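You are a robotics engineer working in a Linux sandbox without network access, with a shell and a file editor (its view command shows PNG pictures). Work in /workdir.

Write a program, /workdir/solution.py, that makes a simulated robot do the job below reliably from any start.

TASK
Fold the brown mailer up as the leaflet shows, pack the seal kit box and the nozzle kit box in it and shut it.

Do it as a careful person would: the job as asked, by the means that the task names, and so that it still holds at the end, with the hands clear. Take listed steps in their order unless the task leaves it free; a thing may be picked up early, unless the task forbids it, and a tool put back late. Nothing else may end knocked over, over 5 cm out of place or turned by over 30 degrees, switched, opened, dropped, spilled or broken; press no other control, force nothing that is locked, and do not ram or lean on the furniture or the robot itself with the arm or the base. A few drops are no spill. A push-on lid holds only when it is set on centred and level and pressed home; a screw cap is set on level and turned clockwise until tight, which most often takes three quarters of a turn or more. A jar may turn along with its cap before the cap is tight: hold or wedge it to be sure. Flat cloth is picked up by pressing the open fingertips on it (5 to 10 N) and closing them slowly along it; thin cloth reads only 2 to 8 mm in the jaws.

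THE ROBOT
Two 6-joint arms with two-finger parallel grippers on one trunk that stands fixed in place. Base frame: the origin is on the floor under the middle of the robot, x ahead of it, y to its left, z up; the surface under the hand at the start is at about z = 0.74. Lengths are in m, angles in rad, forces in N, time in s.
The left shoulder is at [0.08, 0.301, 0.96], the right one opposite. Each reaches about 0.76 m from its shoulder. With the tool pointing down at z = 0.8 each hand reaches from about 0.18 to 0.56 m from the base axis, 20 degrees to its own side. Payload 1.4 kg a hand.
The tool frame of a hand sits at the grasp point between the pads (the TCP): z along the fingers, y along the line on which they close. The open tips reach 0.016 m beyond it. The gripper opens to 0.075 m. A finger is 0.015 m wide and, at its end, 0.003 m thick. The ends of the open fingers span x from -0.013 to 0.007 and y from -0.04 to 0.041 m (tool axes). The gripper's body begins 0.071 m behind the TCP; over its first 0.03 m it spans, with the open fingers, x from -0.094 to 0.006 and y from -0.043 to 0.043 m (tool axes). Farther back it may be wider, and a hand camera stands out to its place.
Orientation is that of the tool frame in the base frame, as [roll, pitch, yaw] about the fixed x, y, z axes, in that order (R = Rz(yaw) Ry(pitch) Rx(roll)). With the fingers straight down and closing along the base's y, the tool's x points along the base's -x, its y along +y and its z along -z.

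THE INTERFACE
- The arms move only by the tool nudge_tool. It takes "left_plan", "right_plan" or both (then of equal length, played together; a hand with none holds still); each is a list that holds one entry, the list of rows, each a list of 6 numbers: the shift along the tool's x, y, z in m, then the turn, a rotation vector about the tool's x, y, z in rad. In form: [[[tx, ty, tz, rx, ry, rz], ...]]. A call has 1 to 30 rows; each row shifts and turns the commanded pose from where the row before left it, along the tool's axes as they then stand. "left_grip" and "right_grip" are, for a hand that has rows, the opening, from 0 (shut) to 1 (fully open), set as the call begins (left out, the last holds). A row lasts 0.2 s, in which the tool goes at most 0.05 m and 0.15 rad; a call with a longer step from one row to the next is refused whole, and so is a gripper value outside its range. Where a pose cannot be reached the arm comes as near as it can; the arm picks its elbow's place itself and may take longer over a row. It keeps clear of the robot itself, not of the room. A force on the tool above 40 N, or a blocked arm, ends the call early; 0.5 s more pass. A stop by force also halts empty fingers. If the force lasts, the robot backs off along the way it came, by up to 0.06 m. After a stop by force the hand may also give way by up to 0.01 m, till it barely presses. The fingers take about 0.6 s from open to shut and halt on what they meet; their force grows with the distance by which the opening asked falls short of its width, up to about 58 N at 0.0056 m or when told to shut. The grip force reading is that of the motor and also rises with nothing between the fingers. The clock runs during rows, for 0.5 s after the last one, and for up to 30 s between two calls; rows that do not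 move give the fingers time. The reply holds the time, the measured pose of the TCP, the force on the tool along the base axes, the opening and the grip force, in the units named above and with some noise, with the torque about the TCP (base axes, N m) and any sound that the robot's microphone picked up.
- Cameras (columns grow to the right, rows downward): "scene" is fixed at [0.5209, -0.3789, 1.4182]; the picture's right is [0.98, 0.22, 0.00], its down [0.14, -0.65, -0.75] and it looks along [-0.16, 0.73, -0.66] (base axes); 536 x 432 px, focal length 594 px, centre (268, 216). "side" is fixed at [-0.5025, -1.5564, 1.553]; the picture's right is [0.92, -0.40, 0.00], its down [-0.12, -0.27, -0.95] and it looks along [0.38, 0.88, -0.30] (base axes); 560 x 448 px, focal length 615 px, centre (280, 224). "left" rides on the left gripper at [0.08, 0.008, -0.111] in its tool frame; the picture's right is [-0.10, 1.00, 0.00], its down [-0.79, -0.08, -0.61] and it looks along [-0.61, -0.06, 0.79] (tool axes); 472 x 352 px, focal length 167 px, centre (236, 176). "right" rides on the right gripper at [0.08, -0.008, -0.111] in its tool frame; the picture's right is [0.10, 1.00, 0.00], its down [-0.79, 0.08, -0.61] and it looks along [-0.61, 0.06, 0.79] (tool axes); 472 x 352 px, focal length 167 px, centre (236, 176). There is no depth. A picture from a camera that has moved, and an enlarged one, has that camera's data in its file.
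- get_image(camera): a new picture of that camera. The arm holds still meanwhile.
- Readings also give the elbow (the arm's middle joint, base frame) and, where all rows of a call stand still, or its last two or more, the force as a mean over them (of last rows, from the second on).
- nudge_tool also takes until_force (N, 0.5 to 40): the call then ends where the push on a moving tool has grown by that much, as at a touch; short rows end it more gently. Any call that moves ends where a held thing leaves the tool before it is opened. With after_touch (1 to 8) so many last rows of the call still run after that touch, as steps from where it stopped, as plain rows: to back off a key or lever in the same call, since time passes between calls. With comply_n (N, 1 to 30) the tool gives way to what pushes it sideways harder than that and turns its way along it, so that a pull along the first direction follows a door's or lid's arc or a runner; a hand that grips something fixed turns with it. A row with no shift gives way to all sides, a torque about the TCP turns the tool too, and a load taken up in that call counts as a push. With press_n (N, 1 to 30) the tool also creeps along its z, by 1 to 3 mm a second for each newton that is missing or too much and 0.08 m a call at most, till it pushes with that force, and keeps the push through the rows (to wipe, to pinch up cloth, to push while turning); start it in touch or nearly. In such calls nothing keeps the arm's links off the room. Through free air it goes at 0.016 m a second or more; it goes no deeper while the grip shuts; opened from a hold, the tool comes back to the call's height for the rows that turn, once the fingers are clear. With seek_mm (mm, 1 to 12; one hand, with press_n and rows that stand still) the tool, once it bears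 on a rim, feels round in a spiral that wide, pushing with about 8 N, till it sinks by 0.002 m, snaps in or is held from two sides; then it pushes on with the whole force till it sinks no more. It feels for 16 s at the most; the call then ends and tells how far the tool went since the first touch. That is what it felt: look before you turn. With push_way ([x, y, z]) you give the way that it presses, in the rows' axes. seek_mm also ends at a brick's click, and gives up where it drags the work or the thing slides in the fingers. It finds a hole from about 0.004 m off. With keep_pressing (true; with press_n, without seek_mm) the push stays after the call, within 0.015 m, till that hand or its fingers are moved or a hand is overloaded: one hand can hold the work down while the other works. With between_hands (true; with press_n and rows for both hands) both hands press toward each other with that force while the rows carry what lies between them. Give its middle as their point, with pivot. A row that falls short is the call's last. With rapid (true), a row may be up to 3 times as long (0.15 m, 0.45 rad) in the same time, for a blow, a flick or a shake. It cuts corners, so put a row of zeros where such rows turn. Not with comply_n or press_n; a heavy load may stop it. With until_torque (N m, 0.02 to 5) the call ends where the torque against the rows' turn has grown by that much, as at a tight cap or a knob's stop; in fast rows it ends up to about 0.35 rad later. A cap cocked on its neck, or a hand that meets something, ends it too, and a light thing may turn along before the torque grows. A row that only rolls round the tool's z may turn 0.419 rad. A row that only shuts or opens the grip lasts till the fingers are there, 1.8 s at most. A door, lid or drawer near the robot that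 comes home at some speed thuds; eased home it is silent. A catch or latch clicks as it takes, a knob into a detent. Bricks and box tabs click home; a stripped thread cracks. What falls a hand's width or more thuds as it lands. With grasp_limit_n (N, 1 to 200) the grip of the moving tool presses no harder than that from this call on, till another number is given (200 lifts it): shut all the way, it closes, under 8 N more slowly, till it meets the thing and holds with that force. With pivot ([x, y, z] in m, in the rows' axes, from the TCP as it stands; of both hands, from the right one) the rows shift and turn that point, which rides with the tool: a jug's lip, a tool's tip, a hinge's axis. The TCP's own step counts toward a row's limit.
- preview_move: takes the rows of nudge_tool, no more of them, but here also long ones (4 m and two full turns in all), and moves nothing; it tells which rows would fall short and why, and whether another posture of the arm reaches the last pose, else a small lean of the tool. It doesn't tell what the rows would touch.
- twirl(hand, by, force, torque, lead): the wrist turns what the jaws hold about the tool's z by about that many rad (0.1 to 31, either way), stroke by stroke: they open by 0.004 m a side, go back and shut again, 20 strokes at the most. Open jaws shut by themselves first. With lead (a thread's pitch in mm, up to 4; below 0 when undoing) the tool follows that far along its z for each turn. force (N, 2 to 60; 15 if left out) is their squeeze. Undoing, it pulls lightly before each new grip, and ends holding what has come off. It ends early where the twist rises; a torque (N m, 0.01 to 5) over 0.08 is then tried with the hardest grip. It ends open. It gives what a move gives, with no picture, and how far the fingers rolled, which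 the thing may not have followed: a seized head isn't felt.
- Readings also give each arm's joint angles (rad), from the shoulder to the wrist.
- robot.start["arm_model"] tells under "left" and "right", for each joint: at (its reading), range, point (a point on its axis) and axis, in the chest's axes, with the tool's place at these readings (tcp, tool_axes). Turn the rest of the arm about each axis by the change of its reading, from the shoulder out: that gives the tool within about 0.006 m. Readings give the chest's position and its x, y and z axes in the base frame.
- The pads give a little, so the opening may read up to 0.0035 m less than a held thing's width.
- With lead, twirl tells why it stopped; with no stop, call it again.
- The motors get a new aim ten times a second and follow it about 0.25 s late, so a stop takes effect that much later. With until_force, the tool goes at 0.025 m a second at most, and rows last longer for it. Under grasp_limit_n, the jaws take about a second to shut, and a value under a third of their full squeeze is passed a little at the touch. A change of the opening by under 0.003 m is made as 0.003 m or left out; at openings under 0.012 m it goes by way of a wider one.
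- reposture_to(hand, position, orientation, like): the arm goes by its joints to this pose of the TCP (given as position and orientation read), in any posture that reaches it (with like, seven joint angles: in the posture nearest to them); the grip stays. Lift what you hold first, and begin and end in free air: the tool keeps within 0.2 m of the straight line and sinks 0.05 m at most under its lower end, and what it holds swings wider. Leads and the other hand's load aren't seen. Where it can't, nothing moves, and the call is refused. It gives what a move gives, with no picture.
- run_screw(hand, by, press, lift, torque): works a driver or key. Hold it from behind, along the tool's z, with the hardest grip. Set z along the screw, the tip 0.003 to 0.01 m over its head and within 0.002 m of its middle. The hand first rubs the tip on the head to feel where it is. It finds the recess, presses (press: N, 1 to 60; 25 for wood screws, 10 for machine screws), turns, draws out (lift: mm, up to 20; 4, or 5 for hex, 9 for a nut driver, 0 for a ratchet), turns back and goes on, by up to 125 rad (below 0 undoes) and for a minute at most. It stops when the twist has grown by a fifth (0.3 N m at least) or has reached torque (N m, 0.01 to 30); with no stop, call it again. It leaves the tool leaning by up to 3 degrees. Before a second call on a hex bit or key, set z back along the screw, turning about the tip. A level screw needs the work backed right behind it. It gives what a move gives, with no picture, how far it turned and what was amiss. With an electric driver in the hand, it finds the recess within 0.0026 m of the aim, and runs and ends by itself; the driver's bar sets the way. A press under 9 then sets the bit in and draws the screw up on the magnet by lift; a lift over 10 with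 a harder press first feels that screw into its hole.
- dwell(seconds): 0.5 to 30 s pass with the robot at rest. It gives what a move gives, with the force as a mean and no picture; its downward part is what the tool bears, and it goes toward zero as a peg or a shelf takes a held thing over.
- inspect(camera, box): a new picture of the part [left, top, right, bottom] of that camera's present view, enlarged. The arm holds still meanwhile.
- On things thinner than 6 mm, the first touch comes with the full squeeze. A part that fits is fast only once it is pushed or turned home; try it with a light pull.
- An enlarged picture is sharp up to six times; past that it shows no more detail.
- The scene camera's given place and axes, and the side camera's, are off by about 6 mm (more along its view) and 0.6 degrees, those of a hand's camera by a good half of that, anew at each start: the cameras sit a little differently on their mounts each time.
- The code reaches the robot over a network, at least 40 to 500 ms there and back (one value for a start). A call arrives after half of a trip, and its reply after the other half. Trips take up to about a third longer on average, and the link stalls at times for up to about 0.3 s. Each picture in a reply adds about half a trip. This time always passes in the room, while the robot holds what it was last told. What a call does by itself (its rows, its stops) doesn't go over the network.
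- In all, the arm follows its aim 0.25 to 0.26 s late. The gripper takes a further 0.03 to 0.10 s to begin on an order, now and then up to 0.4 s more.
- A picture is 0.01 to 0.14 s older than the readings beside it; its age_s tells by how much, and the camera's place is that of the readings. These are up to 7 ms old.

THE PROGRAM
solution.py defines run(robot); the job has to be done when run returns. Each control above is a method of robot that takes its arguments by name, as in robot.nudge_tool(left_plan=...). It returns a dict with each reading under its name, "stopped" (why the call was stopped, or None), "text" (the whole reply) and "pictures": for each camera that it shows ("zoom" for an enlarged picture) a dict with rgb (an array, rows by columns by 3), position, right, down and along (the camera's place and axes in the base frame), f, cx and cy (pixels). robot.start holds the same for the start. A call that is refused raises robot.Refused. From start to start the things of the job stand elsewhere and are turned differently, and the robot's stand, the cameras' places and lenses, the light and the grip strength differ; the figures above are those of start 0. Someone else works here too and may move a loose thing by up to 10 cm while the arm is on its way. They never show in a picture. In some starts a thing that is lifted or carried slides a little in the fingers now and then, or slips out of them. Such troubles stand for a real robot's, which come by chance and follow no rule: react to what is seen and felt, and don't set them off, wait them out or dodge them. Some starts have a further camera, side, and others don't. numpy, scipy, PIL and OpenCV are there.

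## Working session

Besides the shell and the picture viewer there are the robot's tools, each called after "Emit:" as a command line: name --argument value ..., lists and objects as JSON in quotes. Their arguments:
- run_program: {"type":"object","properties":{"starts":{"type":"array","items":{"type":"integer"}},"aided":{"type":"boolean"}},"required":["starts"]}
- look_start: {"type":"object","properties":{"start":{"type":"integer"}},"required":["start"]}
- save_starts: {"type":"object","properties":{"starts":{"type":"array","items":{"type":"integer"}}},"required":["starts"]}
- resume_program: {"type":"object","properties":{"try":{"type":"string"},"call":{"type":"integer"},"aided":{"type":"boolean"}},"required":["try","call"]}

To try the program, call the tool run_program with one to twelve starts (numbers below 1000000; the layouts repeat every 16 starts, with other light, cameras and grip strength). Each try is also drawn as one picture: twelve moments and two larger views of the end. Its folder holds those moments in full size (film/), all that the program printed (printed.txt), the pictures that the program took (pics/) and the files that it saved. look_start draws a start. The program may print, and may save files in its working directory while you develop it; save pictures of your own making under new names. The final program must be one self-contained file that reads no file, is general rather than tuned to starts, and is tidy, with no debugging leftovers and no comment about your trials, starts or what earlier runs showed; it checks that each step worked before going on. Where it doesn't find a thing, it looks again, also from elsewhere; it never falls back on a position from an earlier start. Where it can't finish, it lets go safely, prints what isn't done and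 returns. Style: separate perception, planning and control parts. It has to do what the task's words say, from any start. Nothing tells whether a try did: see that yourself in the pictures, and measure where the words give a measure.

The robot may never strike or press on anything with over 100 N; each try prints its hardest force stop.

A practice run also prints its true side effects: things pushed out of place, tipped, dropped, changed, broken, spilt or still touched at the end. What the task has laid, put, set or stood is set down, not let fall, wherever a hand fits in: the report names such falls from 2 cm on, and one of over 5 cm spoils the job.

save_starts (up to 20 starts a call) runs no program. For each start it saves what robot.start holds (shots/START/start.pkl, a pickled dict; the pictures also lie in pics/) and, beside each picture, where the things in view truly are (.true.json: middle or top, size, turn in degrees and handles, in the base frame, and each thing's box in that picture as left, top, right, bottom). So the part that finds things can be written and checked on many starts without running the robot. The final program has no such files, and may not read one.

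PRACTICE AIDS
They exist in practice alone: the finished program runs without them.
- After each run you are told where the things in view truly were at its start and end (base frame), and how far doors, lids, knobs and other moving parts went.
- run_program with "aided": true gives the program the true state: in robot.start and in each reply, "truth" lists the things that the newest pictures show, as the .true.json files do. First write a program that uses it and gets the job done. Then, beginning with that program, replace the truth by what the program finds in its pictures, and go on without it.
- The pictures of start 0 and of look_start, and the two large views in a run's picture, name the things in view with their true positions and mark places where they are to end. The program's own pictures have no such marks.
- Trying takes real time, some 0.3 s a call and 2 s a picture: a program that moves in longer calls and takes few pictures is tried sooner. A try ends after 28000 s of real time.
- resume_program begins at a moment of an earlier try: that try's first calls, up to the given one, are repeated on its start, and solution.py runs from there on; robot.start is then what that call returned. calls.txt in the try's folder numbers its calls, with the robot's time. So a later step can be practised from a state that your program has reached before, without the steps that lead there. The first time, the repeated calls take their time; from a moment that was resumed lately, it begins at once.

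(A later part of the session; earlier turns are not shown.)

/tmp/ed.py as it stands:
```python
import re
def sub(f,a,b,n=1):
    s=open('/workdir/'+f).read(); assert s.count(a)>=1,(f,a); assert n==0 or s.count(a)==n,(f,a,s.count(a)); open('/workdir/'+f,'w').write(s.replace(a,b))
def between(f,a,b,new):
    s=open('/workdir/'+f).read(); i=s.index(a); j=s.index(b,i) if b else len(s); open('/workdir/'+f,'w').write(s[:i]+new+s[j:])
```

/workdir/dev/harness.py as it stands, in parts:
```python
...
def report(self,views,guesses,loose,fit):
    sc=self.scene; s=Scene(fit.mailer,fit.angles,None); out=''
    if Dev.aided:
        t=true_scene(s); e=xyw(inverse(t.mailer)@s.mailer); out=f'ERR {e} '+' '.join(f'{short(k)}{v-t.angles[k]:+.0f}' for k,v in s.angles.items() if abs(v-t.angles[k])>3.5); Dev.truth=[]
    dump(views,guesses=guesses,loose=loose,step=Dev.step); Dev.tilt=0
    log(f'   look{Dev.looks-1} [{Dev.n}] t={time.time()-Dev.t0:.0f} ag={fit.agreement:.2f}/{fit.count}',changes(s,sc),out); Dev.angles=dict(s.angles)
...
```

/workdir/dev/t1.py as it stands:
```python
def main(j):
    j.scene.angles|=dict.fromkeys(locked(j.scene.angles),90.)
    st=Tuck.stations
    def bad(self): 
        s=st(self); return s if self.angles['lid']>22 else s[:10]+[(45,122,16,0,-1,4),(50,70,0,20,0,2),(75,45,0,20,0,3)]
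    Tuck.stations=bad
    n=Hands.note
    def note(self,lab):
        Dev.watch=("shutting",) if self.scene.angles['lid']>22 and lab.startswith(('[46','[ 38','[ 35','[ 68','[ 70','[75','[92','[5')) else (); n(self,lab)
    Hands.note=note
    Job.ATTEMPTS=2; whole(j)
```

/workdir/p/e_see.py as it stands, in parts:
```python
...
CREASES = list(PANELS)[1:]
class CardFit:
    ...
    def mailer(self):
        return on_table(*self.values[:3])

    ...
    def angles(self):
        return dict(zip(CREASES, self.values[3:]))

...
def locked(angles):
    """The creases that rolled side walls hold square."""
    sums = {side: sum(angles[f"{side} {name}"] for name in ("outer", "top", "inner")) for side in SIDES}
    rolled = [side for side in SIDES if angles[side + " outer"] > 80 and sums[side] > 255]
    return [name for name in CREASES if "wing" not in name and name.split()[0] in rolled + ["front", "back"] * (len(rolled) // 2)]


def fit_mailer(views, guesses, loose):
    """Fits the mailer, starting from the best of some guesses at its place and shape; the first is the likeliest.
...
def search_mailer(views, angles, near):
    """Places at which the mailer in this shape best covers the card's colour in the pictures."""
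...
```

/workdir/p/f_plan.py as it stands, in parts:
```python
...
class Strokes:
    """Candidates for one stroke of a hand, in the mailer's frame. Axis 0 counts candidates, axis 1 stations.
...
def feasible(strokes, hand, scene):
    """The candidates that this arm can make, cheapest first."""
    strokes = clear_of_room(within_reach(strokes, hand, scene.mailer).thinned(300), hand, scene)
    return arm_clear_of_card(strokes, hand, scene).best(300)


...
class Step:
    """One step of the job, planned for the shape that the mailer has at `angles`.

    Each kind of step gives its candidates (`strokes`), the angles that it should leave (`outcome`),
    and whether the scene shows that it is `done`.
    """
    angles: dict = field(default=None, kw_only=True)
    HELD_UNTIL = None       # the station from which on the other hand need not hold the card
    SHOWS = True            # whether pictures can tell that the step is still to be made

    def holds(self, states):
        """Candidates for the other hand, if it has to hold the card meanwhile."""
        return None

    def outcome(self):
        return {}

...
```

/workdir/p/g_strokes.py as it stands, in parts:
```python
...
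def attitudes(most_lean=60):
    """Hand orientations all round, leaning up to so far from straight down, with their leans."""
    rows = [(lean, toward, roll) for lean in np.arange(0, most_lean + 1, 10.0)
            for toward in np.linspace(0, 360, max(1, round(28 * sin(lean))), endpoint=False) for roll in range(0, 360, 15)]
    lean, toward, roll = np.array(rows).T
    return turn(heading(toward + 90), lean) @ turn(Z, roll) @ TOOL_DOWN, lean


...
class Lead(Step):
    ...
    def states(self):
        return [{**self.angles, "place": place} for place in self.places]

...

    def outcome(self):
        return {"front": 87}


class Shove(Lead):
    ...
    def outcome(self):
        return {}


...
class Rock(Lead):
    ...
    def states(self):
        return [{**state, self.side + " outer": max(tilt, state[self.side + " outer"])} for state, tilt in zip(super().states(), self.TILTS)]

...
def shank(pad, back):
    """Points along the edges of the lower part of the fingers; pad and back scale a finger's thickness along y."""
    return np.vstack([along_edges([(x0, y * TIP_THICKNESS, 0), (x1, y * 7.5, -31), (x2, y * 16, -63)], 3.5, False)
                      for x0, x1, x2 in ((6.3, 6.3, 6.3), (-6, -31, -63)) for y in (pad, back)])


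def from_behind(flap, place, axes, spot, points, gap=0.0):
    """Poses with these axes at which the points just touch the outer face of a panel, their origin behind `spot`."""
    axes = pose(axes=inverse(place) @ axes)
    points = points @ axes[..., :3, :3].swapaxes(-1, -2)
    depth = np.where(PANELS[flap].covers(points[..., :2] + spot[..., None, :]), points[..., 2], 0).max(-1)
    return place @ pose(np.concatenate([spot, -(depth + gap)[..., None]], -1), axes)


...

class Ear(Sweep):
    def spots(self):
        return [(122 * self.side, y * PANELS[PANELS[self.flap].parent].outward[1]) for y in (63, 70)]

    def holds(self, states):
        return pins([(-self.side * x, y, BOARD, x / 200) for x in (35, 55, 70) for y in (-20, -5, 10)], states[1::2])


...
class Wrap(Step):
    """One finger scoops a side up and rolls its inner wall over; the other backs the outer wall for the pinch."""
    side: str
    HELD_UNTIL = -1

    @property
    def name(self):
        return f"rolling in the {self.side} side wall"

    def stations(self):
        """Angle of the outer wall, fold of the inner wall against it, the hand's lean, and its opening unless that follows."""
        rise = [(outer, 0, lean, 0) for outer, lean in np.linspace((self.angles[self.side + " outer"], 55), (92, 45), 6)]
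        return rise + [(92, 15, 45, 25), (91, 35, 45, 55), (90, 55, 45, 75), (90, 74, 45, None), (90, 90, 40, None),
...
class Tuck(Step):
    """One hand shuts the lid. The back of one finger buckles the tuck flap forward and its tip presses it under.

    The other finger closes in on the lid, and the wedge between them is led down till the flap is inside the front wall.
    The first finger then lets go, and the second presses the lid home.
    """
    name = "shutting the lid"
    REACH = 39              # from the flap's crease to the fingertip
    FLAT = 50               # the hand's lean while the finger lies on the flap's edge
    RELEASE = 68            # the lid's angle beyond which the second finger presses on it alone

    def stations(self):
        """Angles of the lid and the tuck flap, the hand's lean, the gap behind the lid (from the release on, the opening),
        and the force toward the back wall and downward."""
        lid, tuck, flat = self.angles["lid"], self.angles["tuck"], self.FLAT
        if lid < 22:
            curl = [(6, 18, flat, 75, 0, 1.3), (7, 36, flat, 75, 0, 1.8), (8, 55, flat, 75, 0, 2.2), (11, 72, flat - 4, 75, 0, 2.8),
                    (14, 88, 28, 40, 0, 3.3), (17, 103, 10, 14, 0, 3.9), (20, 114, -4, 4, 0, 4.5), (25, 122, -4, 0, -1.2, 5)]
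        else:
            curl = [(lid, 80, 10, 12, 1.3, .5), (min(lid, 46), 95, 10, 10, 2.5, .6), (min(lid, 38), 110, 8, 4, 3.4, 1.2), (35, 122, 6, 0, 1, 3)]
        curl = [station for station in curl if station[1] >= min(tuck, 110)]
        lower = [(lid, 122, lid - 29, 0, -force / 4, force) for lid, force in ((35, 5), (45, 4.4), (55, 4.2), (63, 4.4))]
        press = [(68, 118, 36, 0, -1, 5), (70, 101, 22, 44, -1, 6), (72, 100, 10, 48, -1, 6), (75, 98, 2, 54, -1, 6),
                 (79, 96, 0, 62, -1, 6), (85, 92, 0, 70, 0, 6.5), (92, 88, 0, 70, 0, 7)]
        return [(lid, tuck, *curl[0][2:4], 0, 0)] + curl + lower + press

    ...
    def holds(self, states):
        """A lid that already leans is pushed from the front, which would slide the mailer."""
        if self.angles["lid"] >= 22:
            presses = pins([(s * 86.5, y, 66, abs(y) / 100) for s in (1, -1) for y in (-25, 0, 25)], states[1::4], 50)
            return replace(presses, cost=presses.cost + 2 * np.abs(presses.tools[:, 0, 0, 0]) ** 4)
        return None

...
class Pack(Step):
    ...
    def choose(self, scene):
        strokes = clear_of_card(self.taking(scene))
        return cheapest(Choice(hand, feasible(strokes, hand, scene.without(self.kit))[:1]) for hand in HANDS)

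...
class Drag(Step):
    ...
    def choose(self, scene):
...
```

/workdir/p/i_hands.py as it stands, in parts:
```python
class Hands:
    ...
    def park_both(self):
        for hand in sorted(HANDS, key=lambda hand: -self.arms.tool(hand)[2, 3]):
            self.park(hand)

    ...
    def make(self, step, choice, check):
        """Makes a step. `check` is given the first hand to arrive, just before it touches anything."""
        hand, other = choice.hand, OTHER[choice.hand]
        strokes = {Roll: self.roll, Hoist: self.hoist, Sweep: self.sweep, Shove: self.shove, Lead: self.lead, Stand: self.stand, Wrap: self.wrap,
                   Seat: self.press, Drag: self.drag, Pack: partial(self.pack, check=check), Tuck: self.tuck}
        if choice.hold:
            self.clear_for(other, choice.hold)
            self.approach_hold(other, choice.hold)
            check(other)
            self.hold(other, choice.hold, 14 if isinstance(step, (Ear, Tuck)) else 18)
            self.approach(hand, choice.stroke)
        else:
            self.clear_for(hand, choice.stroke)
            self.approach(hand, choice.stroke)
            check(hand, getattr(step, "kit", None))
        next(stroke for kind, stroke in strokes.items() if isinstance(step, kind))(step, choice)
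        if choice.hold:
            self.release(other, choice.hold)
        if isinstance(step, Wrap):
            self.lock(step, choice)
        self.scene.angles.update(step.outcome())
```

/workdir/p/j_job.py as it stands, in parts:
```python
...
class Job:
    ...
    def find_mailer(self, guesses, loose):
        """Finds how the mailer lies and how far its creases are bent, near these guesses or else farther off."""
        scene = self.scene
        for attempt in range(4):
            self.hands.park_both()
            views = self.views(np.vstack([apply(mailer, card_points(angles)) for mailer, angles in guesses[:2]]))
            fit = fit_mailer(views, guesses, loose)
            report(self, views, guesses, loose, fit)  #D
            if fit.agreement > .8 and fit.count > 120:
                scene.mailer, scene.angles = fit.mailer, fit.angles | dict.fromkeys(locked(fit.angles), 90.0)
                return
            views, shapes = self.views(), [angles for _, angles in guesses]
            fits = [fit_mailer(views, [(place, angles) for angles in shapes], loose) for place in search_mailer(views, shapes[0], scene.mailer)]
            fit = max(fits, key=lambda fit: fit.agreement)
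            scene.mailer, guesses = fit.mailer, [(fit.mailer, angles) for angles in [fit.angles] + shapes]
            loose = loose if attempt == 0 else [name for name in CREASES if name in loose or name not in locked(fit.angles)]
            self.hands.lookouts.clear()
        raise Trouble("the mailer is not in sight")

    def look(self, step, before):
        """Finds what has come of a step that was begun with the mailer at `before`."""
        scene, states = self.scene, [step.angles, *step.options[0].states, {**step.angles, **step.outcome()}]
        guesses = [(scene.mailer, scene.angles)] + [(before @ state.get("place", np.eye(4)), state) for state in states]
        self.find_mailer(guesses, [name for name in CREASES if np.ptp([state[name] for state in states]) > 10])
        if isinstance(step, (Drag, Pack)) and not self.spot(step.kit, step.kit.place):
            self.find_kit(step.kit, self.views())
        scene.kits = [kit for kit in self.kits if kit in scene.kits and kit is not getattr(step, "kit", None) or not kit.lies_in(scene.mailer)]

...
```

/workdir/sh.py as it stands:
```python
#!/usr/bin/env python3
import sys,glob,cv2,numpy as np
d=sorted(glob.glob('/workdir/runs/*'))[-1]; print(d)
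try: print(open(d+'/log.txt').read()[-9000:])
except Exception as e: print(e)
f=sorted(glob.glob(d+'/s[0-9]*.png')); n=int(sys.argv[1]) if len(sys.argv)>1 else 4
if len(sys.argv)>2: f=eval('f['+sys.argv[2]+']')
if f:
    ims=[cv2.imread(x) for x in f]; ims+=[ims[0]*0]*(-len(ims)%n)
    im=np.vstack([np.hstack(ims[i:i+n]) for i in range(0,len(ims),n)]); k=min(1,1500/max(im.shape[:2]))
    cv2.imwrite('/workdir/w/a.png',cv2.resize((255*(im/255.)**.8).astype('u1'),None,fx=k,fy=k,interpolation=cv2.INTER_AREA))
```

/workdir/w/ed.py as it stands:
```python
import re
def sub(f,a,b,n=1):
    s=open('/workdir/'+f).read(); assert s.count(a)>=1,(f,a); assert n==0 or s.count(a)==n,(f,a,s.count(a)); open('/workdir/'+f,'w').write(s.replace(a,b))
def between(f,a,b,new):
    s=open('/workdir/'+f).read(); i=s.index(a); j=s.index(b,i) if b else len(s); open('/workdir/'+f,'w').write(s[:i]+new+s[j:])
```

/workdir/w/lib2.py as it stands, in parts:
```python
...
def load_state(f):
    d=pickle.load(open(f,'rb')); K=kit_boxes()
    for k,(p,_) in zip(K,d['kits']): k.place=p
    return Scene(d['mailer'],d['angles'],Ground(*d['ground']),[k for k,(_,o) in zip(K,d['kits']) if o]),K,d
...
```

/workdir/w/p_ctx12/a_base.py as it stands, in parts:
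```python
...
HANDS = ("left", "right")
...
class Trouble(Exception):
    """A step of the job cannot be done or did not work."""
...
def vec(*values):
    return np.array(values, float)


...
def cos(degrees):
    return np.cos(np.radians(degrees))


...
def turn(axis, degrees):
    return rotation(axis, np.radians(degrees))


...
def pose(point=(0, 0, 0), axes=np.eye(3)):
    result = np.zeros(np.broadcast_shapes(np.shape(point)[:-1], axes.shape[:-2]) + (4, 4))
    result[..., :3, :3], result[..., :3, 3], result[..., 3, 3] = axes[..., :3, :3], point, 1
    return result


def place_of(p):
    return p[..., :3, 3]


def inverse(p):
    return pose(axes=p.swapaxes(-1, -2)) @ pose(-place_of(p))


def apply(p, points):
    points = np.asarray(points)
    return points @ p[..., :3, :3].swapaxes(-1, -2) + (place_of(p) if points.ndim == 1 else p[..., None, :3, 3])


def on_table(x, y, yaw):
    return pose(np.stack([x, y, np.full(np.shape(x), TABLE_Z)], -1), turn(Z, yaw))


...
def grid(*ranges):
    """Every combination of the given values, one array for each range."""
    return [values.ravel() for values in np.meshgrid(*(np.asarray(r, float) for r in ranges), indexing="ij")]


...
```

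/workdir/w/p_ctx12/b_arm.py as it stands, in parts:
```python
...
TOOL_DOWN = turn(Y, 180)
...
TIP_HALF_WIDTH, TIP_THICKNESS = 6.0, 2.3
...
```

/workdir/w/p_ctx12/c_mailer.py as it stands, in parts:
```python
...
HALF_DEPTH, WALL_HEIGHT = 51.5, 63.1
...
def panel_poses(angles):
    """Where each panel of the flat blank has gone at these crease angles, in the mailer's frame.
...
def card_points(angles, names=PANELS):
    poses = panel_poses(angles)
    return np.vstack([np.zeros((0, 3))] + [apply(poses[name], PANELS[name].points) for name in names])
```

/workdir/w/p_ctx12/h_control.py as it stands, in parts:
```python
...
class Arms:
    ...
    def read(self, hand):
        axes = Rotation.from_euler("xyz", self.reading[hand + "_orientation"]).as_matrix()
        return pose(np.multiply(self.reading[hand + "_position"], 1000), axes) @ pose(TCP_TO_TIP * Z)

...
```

```bash
cd /workdir; ./sh.py 5 | sed -E 's/ (l|r)(t|i|fe|be)=[0-9]+//g' | tr -s ' ' | cut -c1-150 | tail -n 24
```

```text
 [678] [ 35 122] R err[ 1.7 -7.7 -0.6] w40.5 
 [679] [ 45 122] R err[ 2.5 -6.6 -2.8] w40.5 
 [680] [50 70] R err[1.9 6.3 0.2] w69.9 
 [681] [75 45] R err[ 0.8 24.1 23.3] w70.3 
 ! 684 stopped in row 7 (right hand): the held thing left the tool; the commanded pose is now the measured one
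 look36 [689] t=46 ag=0.93/749 dM=[32.2 -4.5 13. ] front=90 lid=16 tuck=33 ERR [-0. 0.5 -0.4] 
STEP shutting the lid right 0.2 x=0.0 flip=-1.0 pitch=10.0
 [696] [16. 33.] R err[-1.4 -0.8 3.2] w55.6 
 [697] [ 7 36] R err[ 2.5 -7. -9.8] w55.6 
 [698] [ 8 55] R err[ 2.9 -6.4 -14.4] w55.6 
 [699] [11 72] R err[ 4.3 -6.3 -10.4] w55.6 
 [700] [14 88] R err[ 4.7 -8.5 -9. ] w55.6 
 [701] [ 17 103] R err[ 4.9 -10.1 -7.4] w55.6 
 [702] [ 20 114] R err[ 3.6 -8.7 -5.5] w45.8 
 [703] [ 25 122] R err[ 3. -13.3 -7. ] w40.7 
 [704] [ 35 122] R err[ 2.7 -15.5 -10.4] w40.7 
 [705] [ 45 122] R err[ 2.7 -15.1 -12.8] w39.9 
 [706] [ 45 122] R err[ 2.8 -15.4 -12.5] w39.9 
 [707] [50 70] R err[ 1.3 -0.3 -0.9] w69.9 
 [708] [75 45] R err[-0.2 5.3 2. ] w69.9 
 look37 [715] t=85 ag=0.94/651 dM=[-2.1 4.9 -0.4] lid=55 tuck=45 ERR [-0.1 -0.4 -0.8] rt+4
ABORT shutting the lid did not work
took 84.54
```

View /workdir/w/a.png

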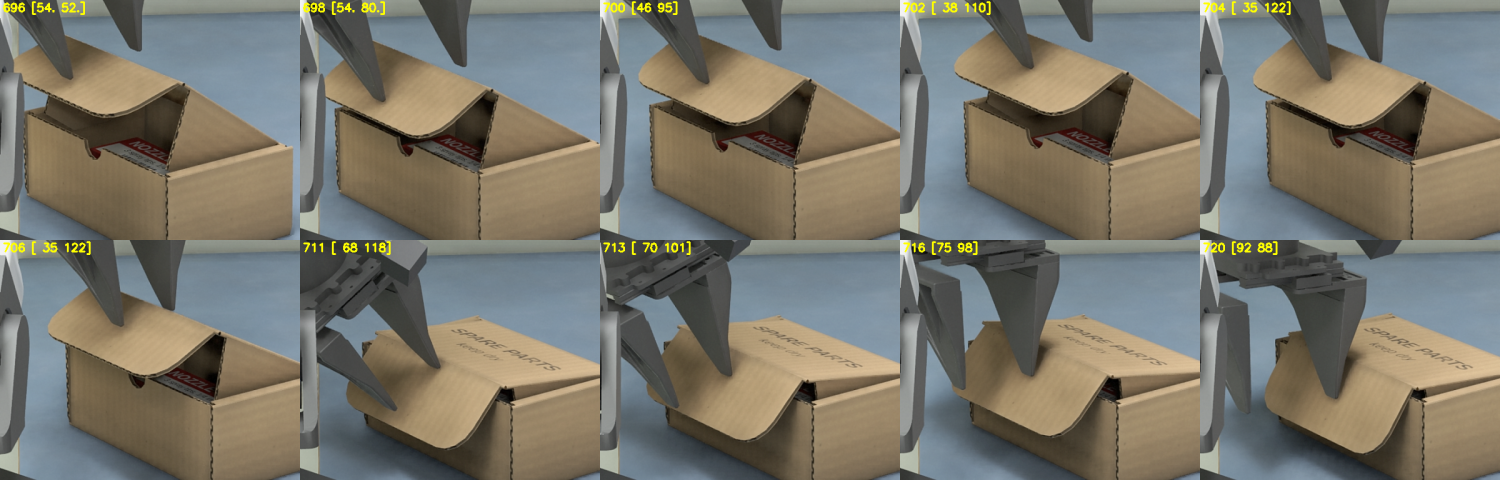

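```bash
cd /workdir; python3 - <<'EOF'
exec(open('/workdir/w/ed.py').read())
f='p/g_strokes.py'
sub(f,'''        curl = [station for station in curl if station[1] >= min(tuck, 110)]''','''        curl = [(max(station[0], lid * (lid < 22)), *station[1:]) for station in curl if station[1] >= min(tuck, 110)]''')
sub('dev/t1.py','ATTEMPTS=2','ATTEMPTS=3')
EOF
./b.py t1 runs/071_start21/22.st
```

```text
(no output)
```

Emit:
resume_program --try "runs/071_start21" --call 663

```text
start 21: the program ran to its end; ended at 1598 s after 98 calls; force stops 0; side effects: none; picture: runs/077_start21/film.png
truly, at the start (base frame, m): brown mailer middle [0.436, -0.169, 0.741], turned -129.0 degrees; seal kit box middle [0.695, -0.013, 0.75], turned 29.0 degrees; brown mailer inside top [0.439, -0.171, 0.743], turned -129.0 degrees; nozzle kit box middle [0.397, -0.498, 0.75], turned -132.0 degrees; port cap middle [0.168, -0.5, 0.751], turned -135.0 degrees; port cap middle [0.124, -0.544, 0.751], turned -135.0 degrees; inlet valve middle [0.253, -0.511, 0.753], turned -135.0 degrees; port cap middle [0.212, -0.456, 0.751], turned -135.0 degrees; port cap middle [0.08, -0.588, 0.751], turned -135.0 degrees; inlet valve middle [0.295, -0.554, 0.753], turned -110.0 degrees; port cap middle [0.036, -0.631, 0.751], turned -135.0 degrees; inlet valve middle [0.338, -0.596, 0.753], turned -85.0 degrees; outlet valve middle [0.09, -0.759, 0.753], turned -110.0 degrees; outlet valve middle [0.133, -0.801, 0.753], turned -85.0 degrees; brown mailer right inner wall middle [0.318, -0.316, 0.741], turned to -0.0 degrees (shut 90.0, open 0.0); leaflet middle [0.411, -0.804, 0.873], turned -135.0 degrees
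truly, at the end (base frame, m): brown mailer middle [0.507, -0.12, 0.741], turned -94.0 degrees; brown mailer inside top [0.511, -0.12, 0.743], turned -94.0 degrees; nozzle kit box middle [0.502, -0.121, 0.773], turned -95.0 degrees; inlet valve middle [0.295, -0.554, 0.753], turned -110.0 degrees; inlet valve middle [0.253, -0.511, 0.753], turned -135.0 degrees; port cap middle [0.212, -0.456, 0.751], turned -135.0 degrees; inlet valve middle [0.338, -0.596, 0.753], turned -85.0 degrees; port cap middle [0.168, -0.5, 0.751], turned -135.0 degrees; port cap middle [0.124, -0.544, 0.751], turned -135.0 degrees; port cap middle [0.08, -0.588, 0.751], turned -135.0 degrees; leaflet middle [0.411, -0.804, 0.873], turned -135.0 degrees; brown mailer left wall top middle [0.512, -0.035, 0.805], turned to 90.2 degrees (shut 90.0, open 0.0); brown mailer left lid wing middle [0.509, -0.043, 0.817], turned to 88.4 degrees (shut 90.0, open 0.0); brown mailer left outer wall middle [0.512, -0.032, 0.773], turned to 89.6 degrees (shut 90.0, open 0.0); brown mailer left inner wall middle [0.512, -0.039, 0.774], turned to 89.1 degrees (shut 90.0, open 0.0); port cap middle [0.036, -0.631, 0.751], turned -135.0 degrees
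truly, parts that move: brown mailer right inner wall turns from 90 (shut) to 0 (open) degrees: -0 at the start, -0 to 93.5 on the way, 93.5 at the end; brown mailer left wall top turns from 90 (shut) to 0 (open) degrees: 91.6 at the start, 90.2 to 91.6 on the way, 90.2 at the end; brown mailer left lid wing turns from 90 (shut) to 0 (open) degrees: 88.4 at the start, 88.2 to 88.9 on the way, 88.4 at the end; brown mailer left outer wall turns from 90 (shut) to 0 (open) degrees: 89.6 at the start, 89.6 to 89.6 on the way, 89.6 at the end; brown mailer left inner wall turns from 90 (shut) to 0 (open) degrees: 87.8 at the start, 87.8 to 89.1 on the way, 89.1 at the end; brown mailer tuck flap turns from 90 (shut) to 0 (open) degrees: -7.7 at the start, -7.7 to 119.4 on the way, 59.4 at the end; brown mailer lid turns from 90 (shut) to 0 (open) degrees: 2 at the start, 2 to 85.9 on the way, 51.6 at the end; brown mailer right lid wing turns from 90 (shut) to 0 (open) degrees: 96.6 at the start, 95.7 to 96.6 on the way, 95.7 at the end
```

```bash
cd /workdir; ./sh.py 5 | sed -E 's/ (l|r)(t|i|fe|be)=[0-9]+//g; s/dM=.*//' | tr -s ' ' | cut -c1-150 | tail -n 23; grep look runs/077*/log.txt
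```

```text
 [708] [75 45] R err[0.2 4.5 1.8] w69.7 
 look37 [715] t=87 ag=0.95/568 
STEP shutting the lid right 3.0 x=20.0 flip=-1.0 pitch=10.0
 [726] [55. 47.] L err[-30.3 -15.2 -58.7] w0.0 R err[-0. -1.4 4.4] w51.9 
 [728] [55. 80.] L err[-30.1 -15.1 -59.2] w0.0 R err[-0.3 0.8 2.3] w67.8 
 [730] [46 95] L err[-30.1 -15.1 -59.2] w0.0 R err[-2. 12.8 5.3] w59.8 
 [732] [ 38 110] L err[-30.1 -15.1 -59.3] w0.0 R err[-3.1 20.2 7. ] w48.9 
 [734] [ 35 122] L err[-30. -15.2 -59.4] w0.0 R err[-0.7 4.2 -2.8] w39.9 
 [736] [ 35 122] L err[-30. -15.2 -59.5] w0.0 R err[ 2.6 -9.1 -11.2] w39.9 
 [737] [ 45 122] L err[-30. -15.3 -59.6] w0.0 R err[ 5.1 -11.3 -14.7] w39.9 
 [738] [ 55 122] L err[-30.1 -15.3 -59.6] w0.0 R err[ 7.7 -15.7 -17.1] w39.9 
 [739] [ 63 122] L err[-30.1 -15.2 -59.7] w0.0 R err[ 9.3 -17.7 -18.5] w39.9 
 [741] [ 68 118] L err[-30.3 -15.4 -59.6] w0.0 R err[ 10.3 -18.8 -18. ] w42.8 
 [743] [ 70 101] L err[-30.3 -15.4 -59.6] w0.0 R err[ 11.9 -26.9 -20.9] w42.8 
 [744] [ 72 100] L err[-30.3 -15.4 -59.7] w0.0 R err[ 11.6 -25.5 -17.3] w47.9 
 [746] [75 98] L err[-30.3 -15.5 -59.8] w0.0 R err[ 9.8 -22.7 -14.5] w53.8 
 [747] [79 96] L err[-30.3 -15.5 -59.9] w0.0 R err[ 8.5 -20.4 -13.5] w61.7 
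 [748] [85 92] L err[-30.3 -15.5 -59.9] w0.0 R err[ 7.7 -16.4 -13.4] w69.7 
 [750] [92 88] L err[-30.3 -15.5 -60. ] w0.0 R err[ 7.9 -16.1 -12.2] w69.7 
 look38 [761] t=143 ag=0.82/542 
ABORT shutting the lid did not work
took 142.58

   look36 [689] t=47 ag=0.92/740 dM=[39.9 -3.1 11.4] front=90 lid=14 tuck=37 lt=90 li=90 rt=90 ri=90 ERR [0. 0. 0.] 
   look37 [715] t=87 ag=0.95/568 dM=[ 0.1 -0.2 -0.3] lid=55 tuck=47 ERR [0. 0. 0.] 
   look38 [761] t=143 ag=0.82/542 dM=[-6.1 66.1  5.4] tuck=-25 ERR [0. 0. 0.] 
```

View /workdir/w/a.png

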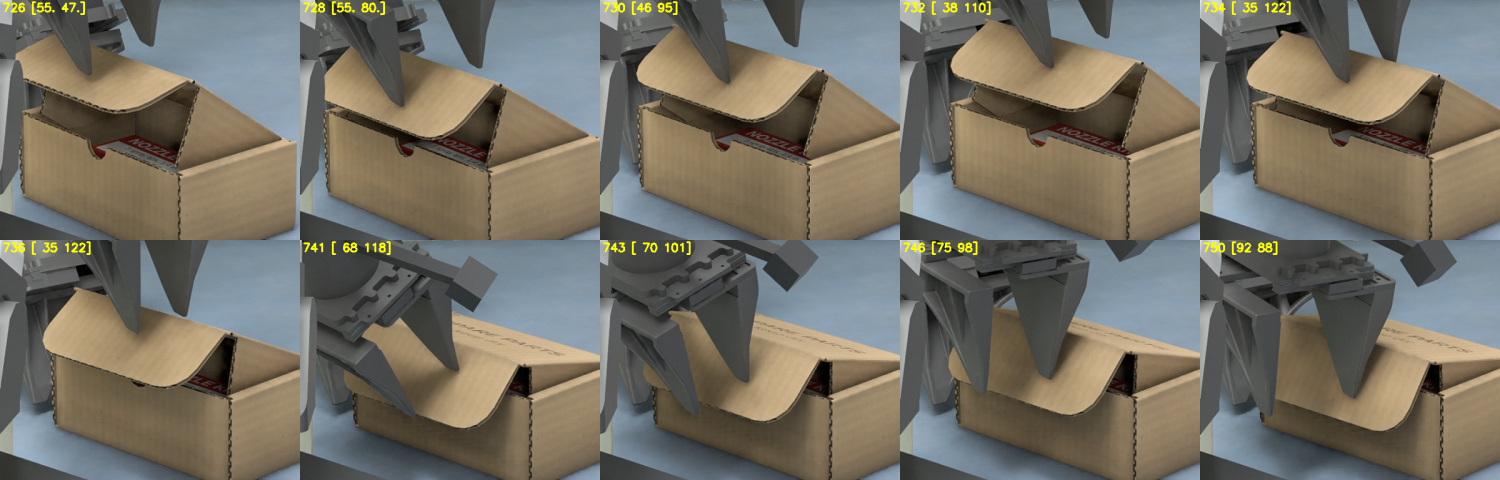

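```bash
cd /workdir; python3 - <<'EOF'
exec(open('/workdir/w/ed.py').read())
f='p/g_strokes.py'
between(f,'''        """A lid that already leans''','''    def outcome(self):
        return {"lid": 90,''','''        """A lid that already leans is pushed from the front, so the other hand's fingers stand behind the mailer."""
        if self.angles["lid"] < 22:
            return None
        flip, lean = grid((1, -1), range(10, 71, 10))
        tools = pose((0, HALF_DEPTH + 4, 48)) @ turn(X, -lean) @ turn(Z, 90 * flip) @ TOOL_DOWN
        tools = pose(np.outer(TIP_HALF_WIDTH * cos(lean), Y)) @ tools
        return Strokes(np.repeat(tools[:, None], 2, 1), 60, states[1:3], ((lean - 40) / 30) ** 2, held=("back",), notes={"at": np.zeros((len(lean), 3))})

''')
sub(f,'''    HELD_UNTIL = -1
''','''    HELD_UNTIL = -1
''')
sub(f,'''    RELEASE = 68  ''','''    PINNED = 0
    RELEASE = 68  ''')
sub(f,'''class Ear(Sweep):
''','''class Ear(Sweep):
    PINNED = 14

''')
sub('p/f_plan.py','''    SHOWS = True  ''','''    PINNED = 18             # the force with which the other hand's fingertips press the card down
    SHOWS = True  ''')
sub('p/i_hands.py','14 if isinstance(step, (Ear, Tuck)) else 18','step.PINNED')
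f='p/j_job.py'
between(f,'''        for attempt in range(4):
            self.hands.park_both()''','''    def look(self, step, before):''','''        for attempt in range(4):
            self.hands.park_both()
            views = self.views(np.vstack([apply(mailer, card_points(angles)) for mailer, angles in guesses[:2]]))
            fit, shapes = fit_mailer(views, guesses, loose), [angles for _, angles in guesses]
            report(self, views, guesses, loose, fit)  #D
            if fit.agreement > (.78 if attempt else .88) and fit.count > 120:
                scene.mailer, scene.angles = fit.mailer, fit.angles | dict.fromkeys(locked(fit.angles), 90.0)
                return
            if fit.agreement < .6:
                views = self.views()
                fits = [fit_mailer(views, [(place, angles) for angles in shapes], loose) for place in search_mailer(views, shapes[0], scene.mailer)]
                fit = max(fits, key=lambda fit: fit.agreement)
            scene.mailer, guesses = fit.mailer, [(fit.mailer, angles) for angles in shapes + [fit.angles]]
            loose = [name for name in CREASES if name in loose or attempt and name not in locked(fit.angles)]
        raise Trouble("the mailer is not in sight")

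''')
EOF
./b.py t1 runs/071_start21/22.st
```

```text
(no output)
```

Emit:
resume_program --try "runs/071_start21" --call 663

```text
start 21: the program ran to its end; ended at 1478 s after 26 calls; force stops 0; side effects: none; picture: runs/078_start21/film.png
truly, at the start (base frame, m): brown mailer middle [0.436, -0.169, 0.741], turned -129.0 degrees; seal kit box middle [0.695, -0.013, 0.75], turned 29.0 degrees; brown mailer inside top [0.439, -0.171, 0.743], turned -129.0 degrees; nozzle kit box middle [0.397, -0.498, 0.75], turned -132.0 degrees; port cap middle [0.168, -0.5, 0.751], turned -135.0 degrees; port cap middle [0.124, -0.544, 0.751], turned -135.0 degrees; inlet valve middle [0.253, -0.511, 0.753], turned -135.0 degrees; port cap middle [0.212, -0.456, 0.751], turned -135.0 degrees; port cap middle [0.08, -0.588, 0.751], turned -135.0 degrees; inlet valve middle [0.295, -0.554, 0.753], turned -110.0 degrees; port cap middle [0.036, -0.631, 0.751], turned -135.0 degrees; inlet valve middle [0.338, -0.596, 0.753], turned -85.0 degrees; outlet valve middle [0.09, -0.759, 0.753], turned -110.0 degrees; outlet valve middle [0.133, -0.801, 0.753], turned -85.0 degrees; brown mailer right inner wall middle [0.318, -0.316, 0.741], turned to -0.0 degrees (shut 90.0, open 0.0); leaflet middle [0.411, -0.804, 0.873], turned -135.0 degrees
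truly, at the end (base frame, m): brown mailer middle [0.456, -0.079, 0.741], turned -110.0 degrees; seal kit box middle [0.452, -0.076, 0.753], turned 70.0 degrees; nozzle kit box middle [0.453, -0.078, 0.773], turned -110.0 degrees; port cap middle [0.212, -0.456, 0.751], turned -135.0 degrees; port cap middle [0.168, -0.5, 0.751], turned -135.0 degrees; inlet valve middle [0.253, -0.511, 0.753], turned -135.0 degrees; port cap middle [0.124, -0.544, 0.751], turned -135.0 degrees; inlet valve middle [0.295, -0.554, 0.753], turned -110.0 degrees; port cap middle [0.08, -0.588, 0.751], turned -135.0 degrees; inlet valve middle [0.338, -0.596, 0.753], turned -85.0 degrees; port cap middle [0.036, -0.631, 0.751], turned -135.0 degrees; brown mailer left lid wing middle [0.48, -0.005, 0.815], turned to 88.5 degrees (shut 90.0, open 0.0); brown mailer left wall top middle [0.486, 0.001, 0.804], turned to 91.4 degrees (shut 90.0, open 0.0); brown mailer tuck flap middle [0.401, -0.059, 0.858], turned to 44.7 degrees (shut 90.0, open 0.0); brown mailer left outer wall middle [0.487, 0.004, 0.773], turned to 89.6 degrees (shut 90.0, open 0.0); brown mailer left inner wall middle [0.484, -0.003, 0.774], turned to 87.9 degrees (shut 90.0, open 0.0)
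truly, parts that move: brown mailer right inner wall turns from 90 (shut) to 0 (open) degrees: -0 at the start, -0 to 92.9 on the way, 92.9 at the end; brown mailer left wall top turns from 90 (shut) to 0 (open) degrees: 91.6 at the start, 91.4 to 91.6 on the way, 91.4 at the end; brown mailer left lid wing turns from 90 (shut) to 0 (open) degrees: 88.4 at the start, 88.4 to 88.9 on the way, 88.5 at the end; brown mailer left outer wall turns from 90 (shut) to 0 (open) degrees: 89.6 at the start, 89.6 to 89.6 on the way, 89.6 at the end; brown mailer left inner wall turns from 90 (shut) to 0 (open) degrees: 87.8 at the start, 87.8 to 87.9 on the way, 87.9 at the end; brown mailer tuck flap turns from 90 (shut) to 0 (open) degrees: -7.7 at the start, -7.7 to 113.7 on the way, 44.7 at the end; brown mailer lid turns from 90 (shut) to 0 (open) degrees: 2 at the start, 2 to 86.6 on the way, 53.3 at the end; brown mailer right lid wing turns from 90 (shut) to 0 (open) degrees: 96.6 at the start, 95.6 to 96.6 on the way, 95.6 at the end
```

```bash
cd /workdir; ./sh.py 5 | sed -E 's/ (l|r)(t|i|fe|be)=[0-9]+//g; s/dM=.*//' | tr -s ' ' | cut -c1-150 | tail -n 23 | grep -v "\[ [456]5 \|\[79\|\[85"; grep look runs/078*/log.txt
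```

```text
 places 3604 2542 tried 1 rough 0.16 best 0.42 shutting the lid
MOVE [ 461.2 -78.5 -110.1] [ 461.2 -78.5 -110.1]
STEP shutting the lid right 0.4 x=0.0 flip=-1.0 pitch=10.0
 [669] [ 2. -6.] R err[ 1.6 -0.2 5.8] w42.6 
 [670] [ 6 18] R err[ 1.2 5.4 10. ] w55.2 
 [671] [ 7 36] R err[2.2 2.6 9.7] w55.4 
 [672] [ 8 55] R err[2.1 0.6 3.4] w55.4 
 [673] [11 72] R err[2.9 0.5 3.8] w55.4 
 [674] [14 88] R err[ 3. -1.6 1.3] w55.4 
 [675] [ 17 103] R err[ 3.1 -2.2 2.1] w55.4 
 [676] [ 20 114] R err[ 3.5 -3.6 1.4] w45.6 
 [677] [ 25 122] R err[ 2.2 -6. 3.5] w40.1 
 [678] [ 35 122] R err[ 2.5 -8. 1.7] w40.5 
 ! 679 stopped in row 2 (right hand): the held thing left the tool; the commanded pose is now the measured one
 [681] [50 70] R err[ 3.3 0.1 -4.9] w70.1 
 [682] [75 45] R err[2.5 4.3 1.2] w69.9 
 look36 [689] t=43 ag=0.94/680 
 places 3615 3254 tried 3 rough 2.87 best 3.1 shutting the lid
MOVE [ 460.8 -78.1 -110.1] [ 440. -140. -20.]
ABORT no arm can move the mailer
took 46.43

   look36 [689] t=43 ag=0.94/680 dM=[-0.3 -0.5 -0. ] front=90 lid=55 tuck=42 lt=90 li=90 rt=90 ri=90 ERR [0. 0. 0.] 
```

View /workdir/w/a.png

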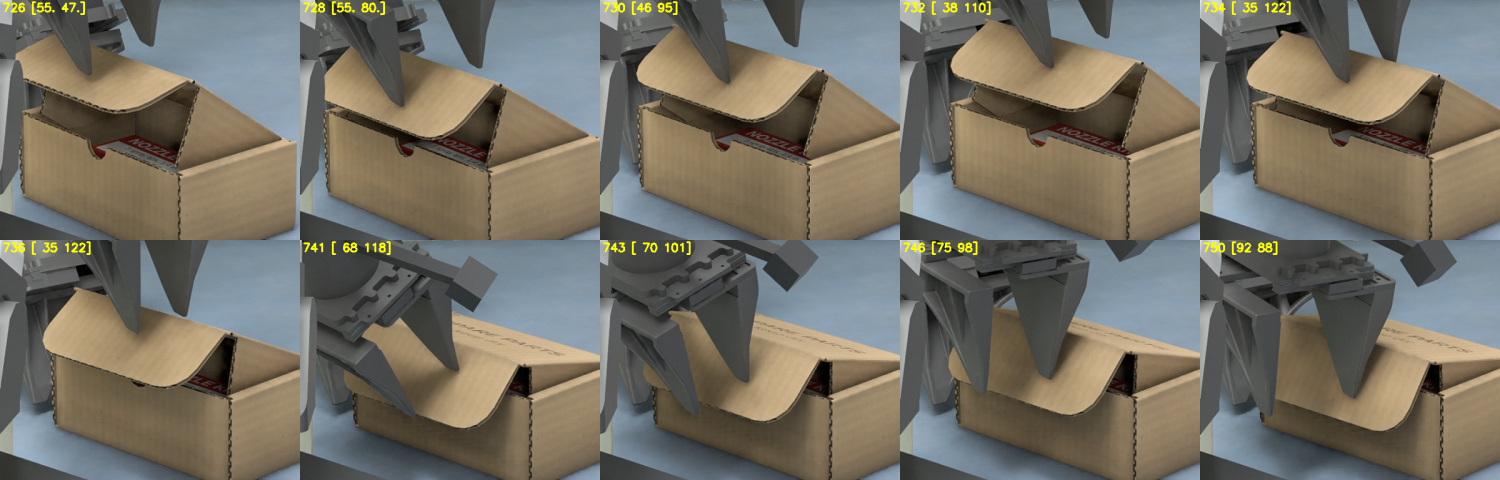

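```bash
cd /workdir; python3 - <<'EOF'
exec(open('/workdir/w/ed.py').read())
f='p/g_strokes.py'
between(f,'''        flip, lean = grid((1, -1), range(10, 71, 10))''','''    def outcome(self):
        return {"lid": 90,''','''        (axes, lean), wall = attitudes(70), panel_poses(self.angles)["back"]
        tools = from_behind("back", wall, axes, np.tile(vec(0, 98), (len(axes), 1)), shank(1, -1), 1.5)
        strokes = Strokes(np.repeat(tools[:, None], 2, 1), 0, states[1:3], (lean / 60) ** 2, held=("back",), notes={"at": np.zeros((len(axes), 3))})
        return strokes[apply(inverse(wall), place_of(tools))[:, 2] > -10]

''')
sub(f,"so the other hand's fingers stand behind the mailer","so the other hand's fingertips stand behind the mailer")
sub('sh.py',"if f:\n","cv2.imwrite('/workdir/w/a.png',np.zeros((20,20),'u1'))\nif f:\n")
EOF
cat > w/t_f.py <<'EOF'
exec(open('/workdir/w/lib2.py').read())
sc=load_state('runs/071_start21/22.st')[0]
sc.angles|=dict.fromkeys(locked(sc.angles),90.)|{'lid':55,'tuck':45}
for p in [(461,-78,-110),(400,-15,-92),(352,-69,-139),(380,180,-90),(460,-160,-140),(400,250,-60),(420,-200,-100)]:
    sc.mailer=on_table(*p); w=Tuck(angles=sc.angles); s,h=w.options; c=w.choose(sc); print(p,len(s),len(h),[len(feasible(s,hd,sc)) for hd in HANDS],[len(feasible(h,hd,sc)) for hd in HANDS],c and (c.hand,round(c.cost,1)))
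EOF
python3 w/t_f.py;./b.py t1 runs/071_start21/22.st
```

```text
(461, -78, -110) 42 1087 [14, 12] [0, 134] ('left', 1.8)
(400, -15, -92) 42 1087 [13, 14] [85, 129] ('left', 2.0)
(352, -69, -139) 42 1087 [41, 13] [3, 264] ('left', 0.7)
(380, 180, -90) 42 1087 [34, 3] [211, 27] ('left', 2.1)
(460, -160, -140) 42 1087 [0, 13] [0, 264] None
(400, 250, -60) 42 1087 [20, 0] [198, 0] None
(420, -200, -100) 42 1087 [0, 30] [0, 177] None
```

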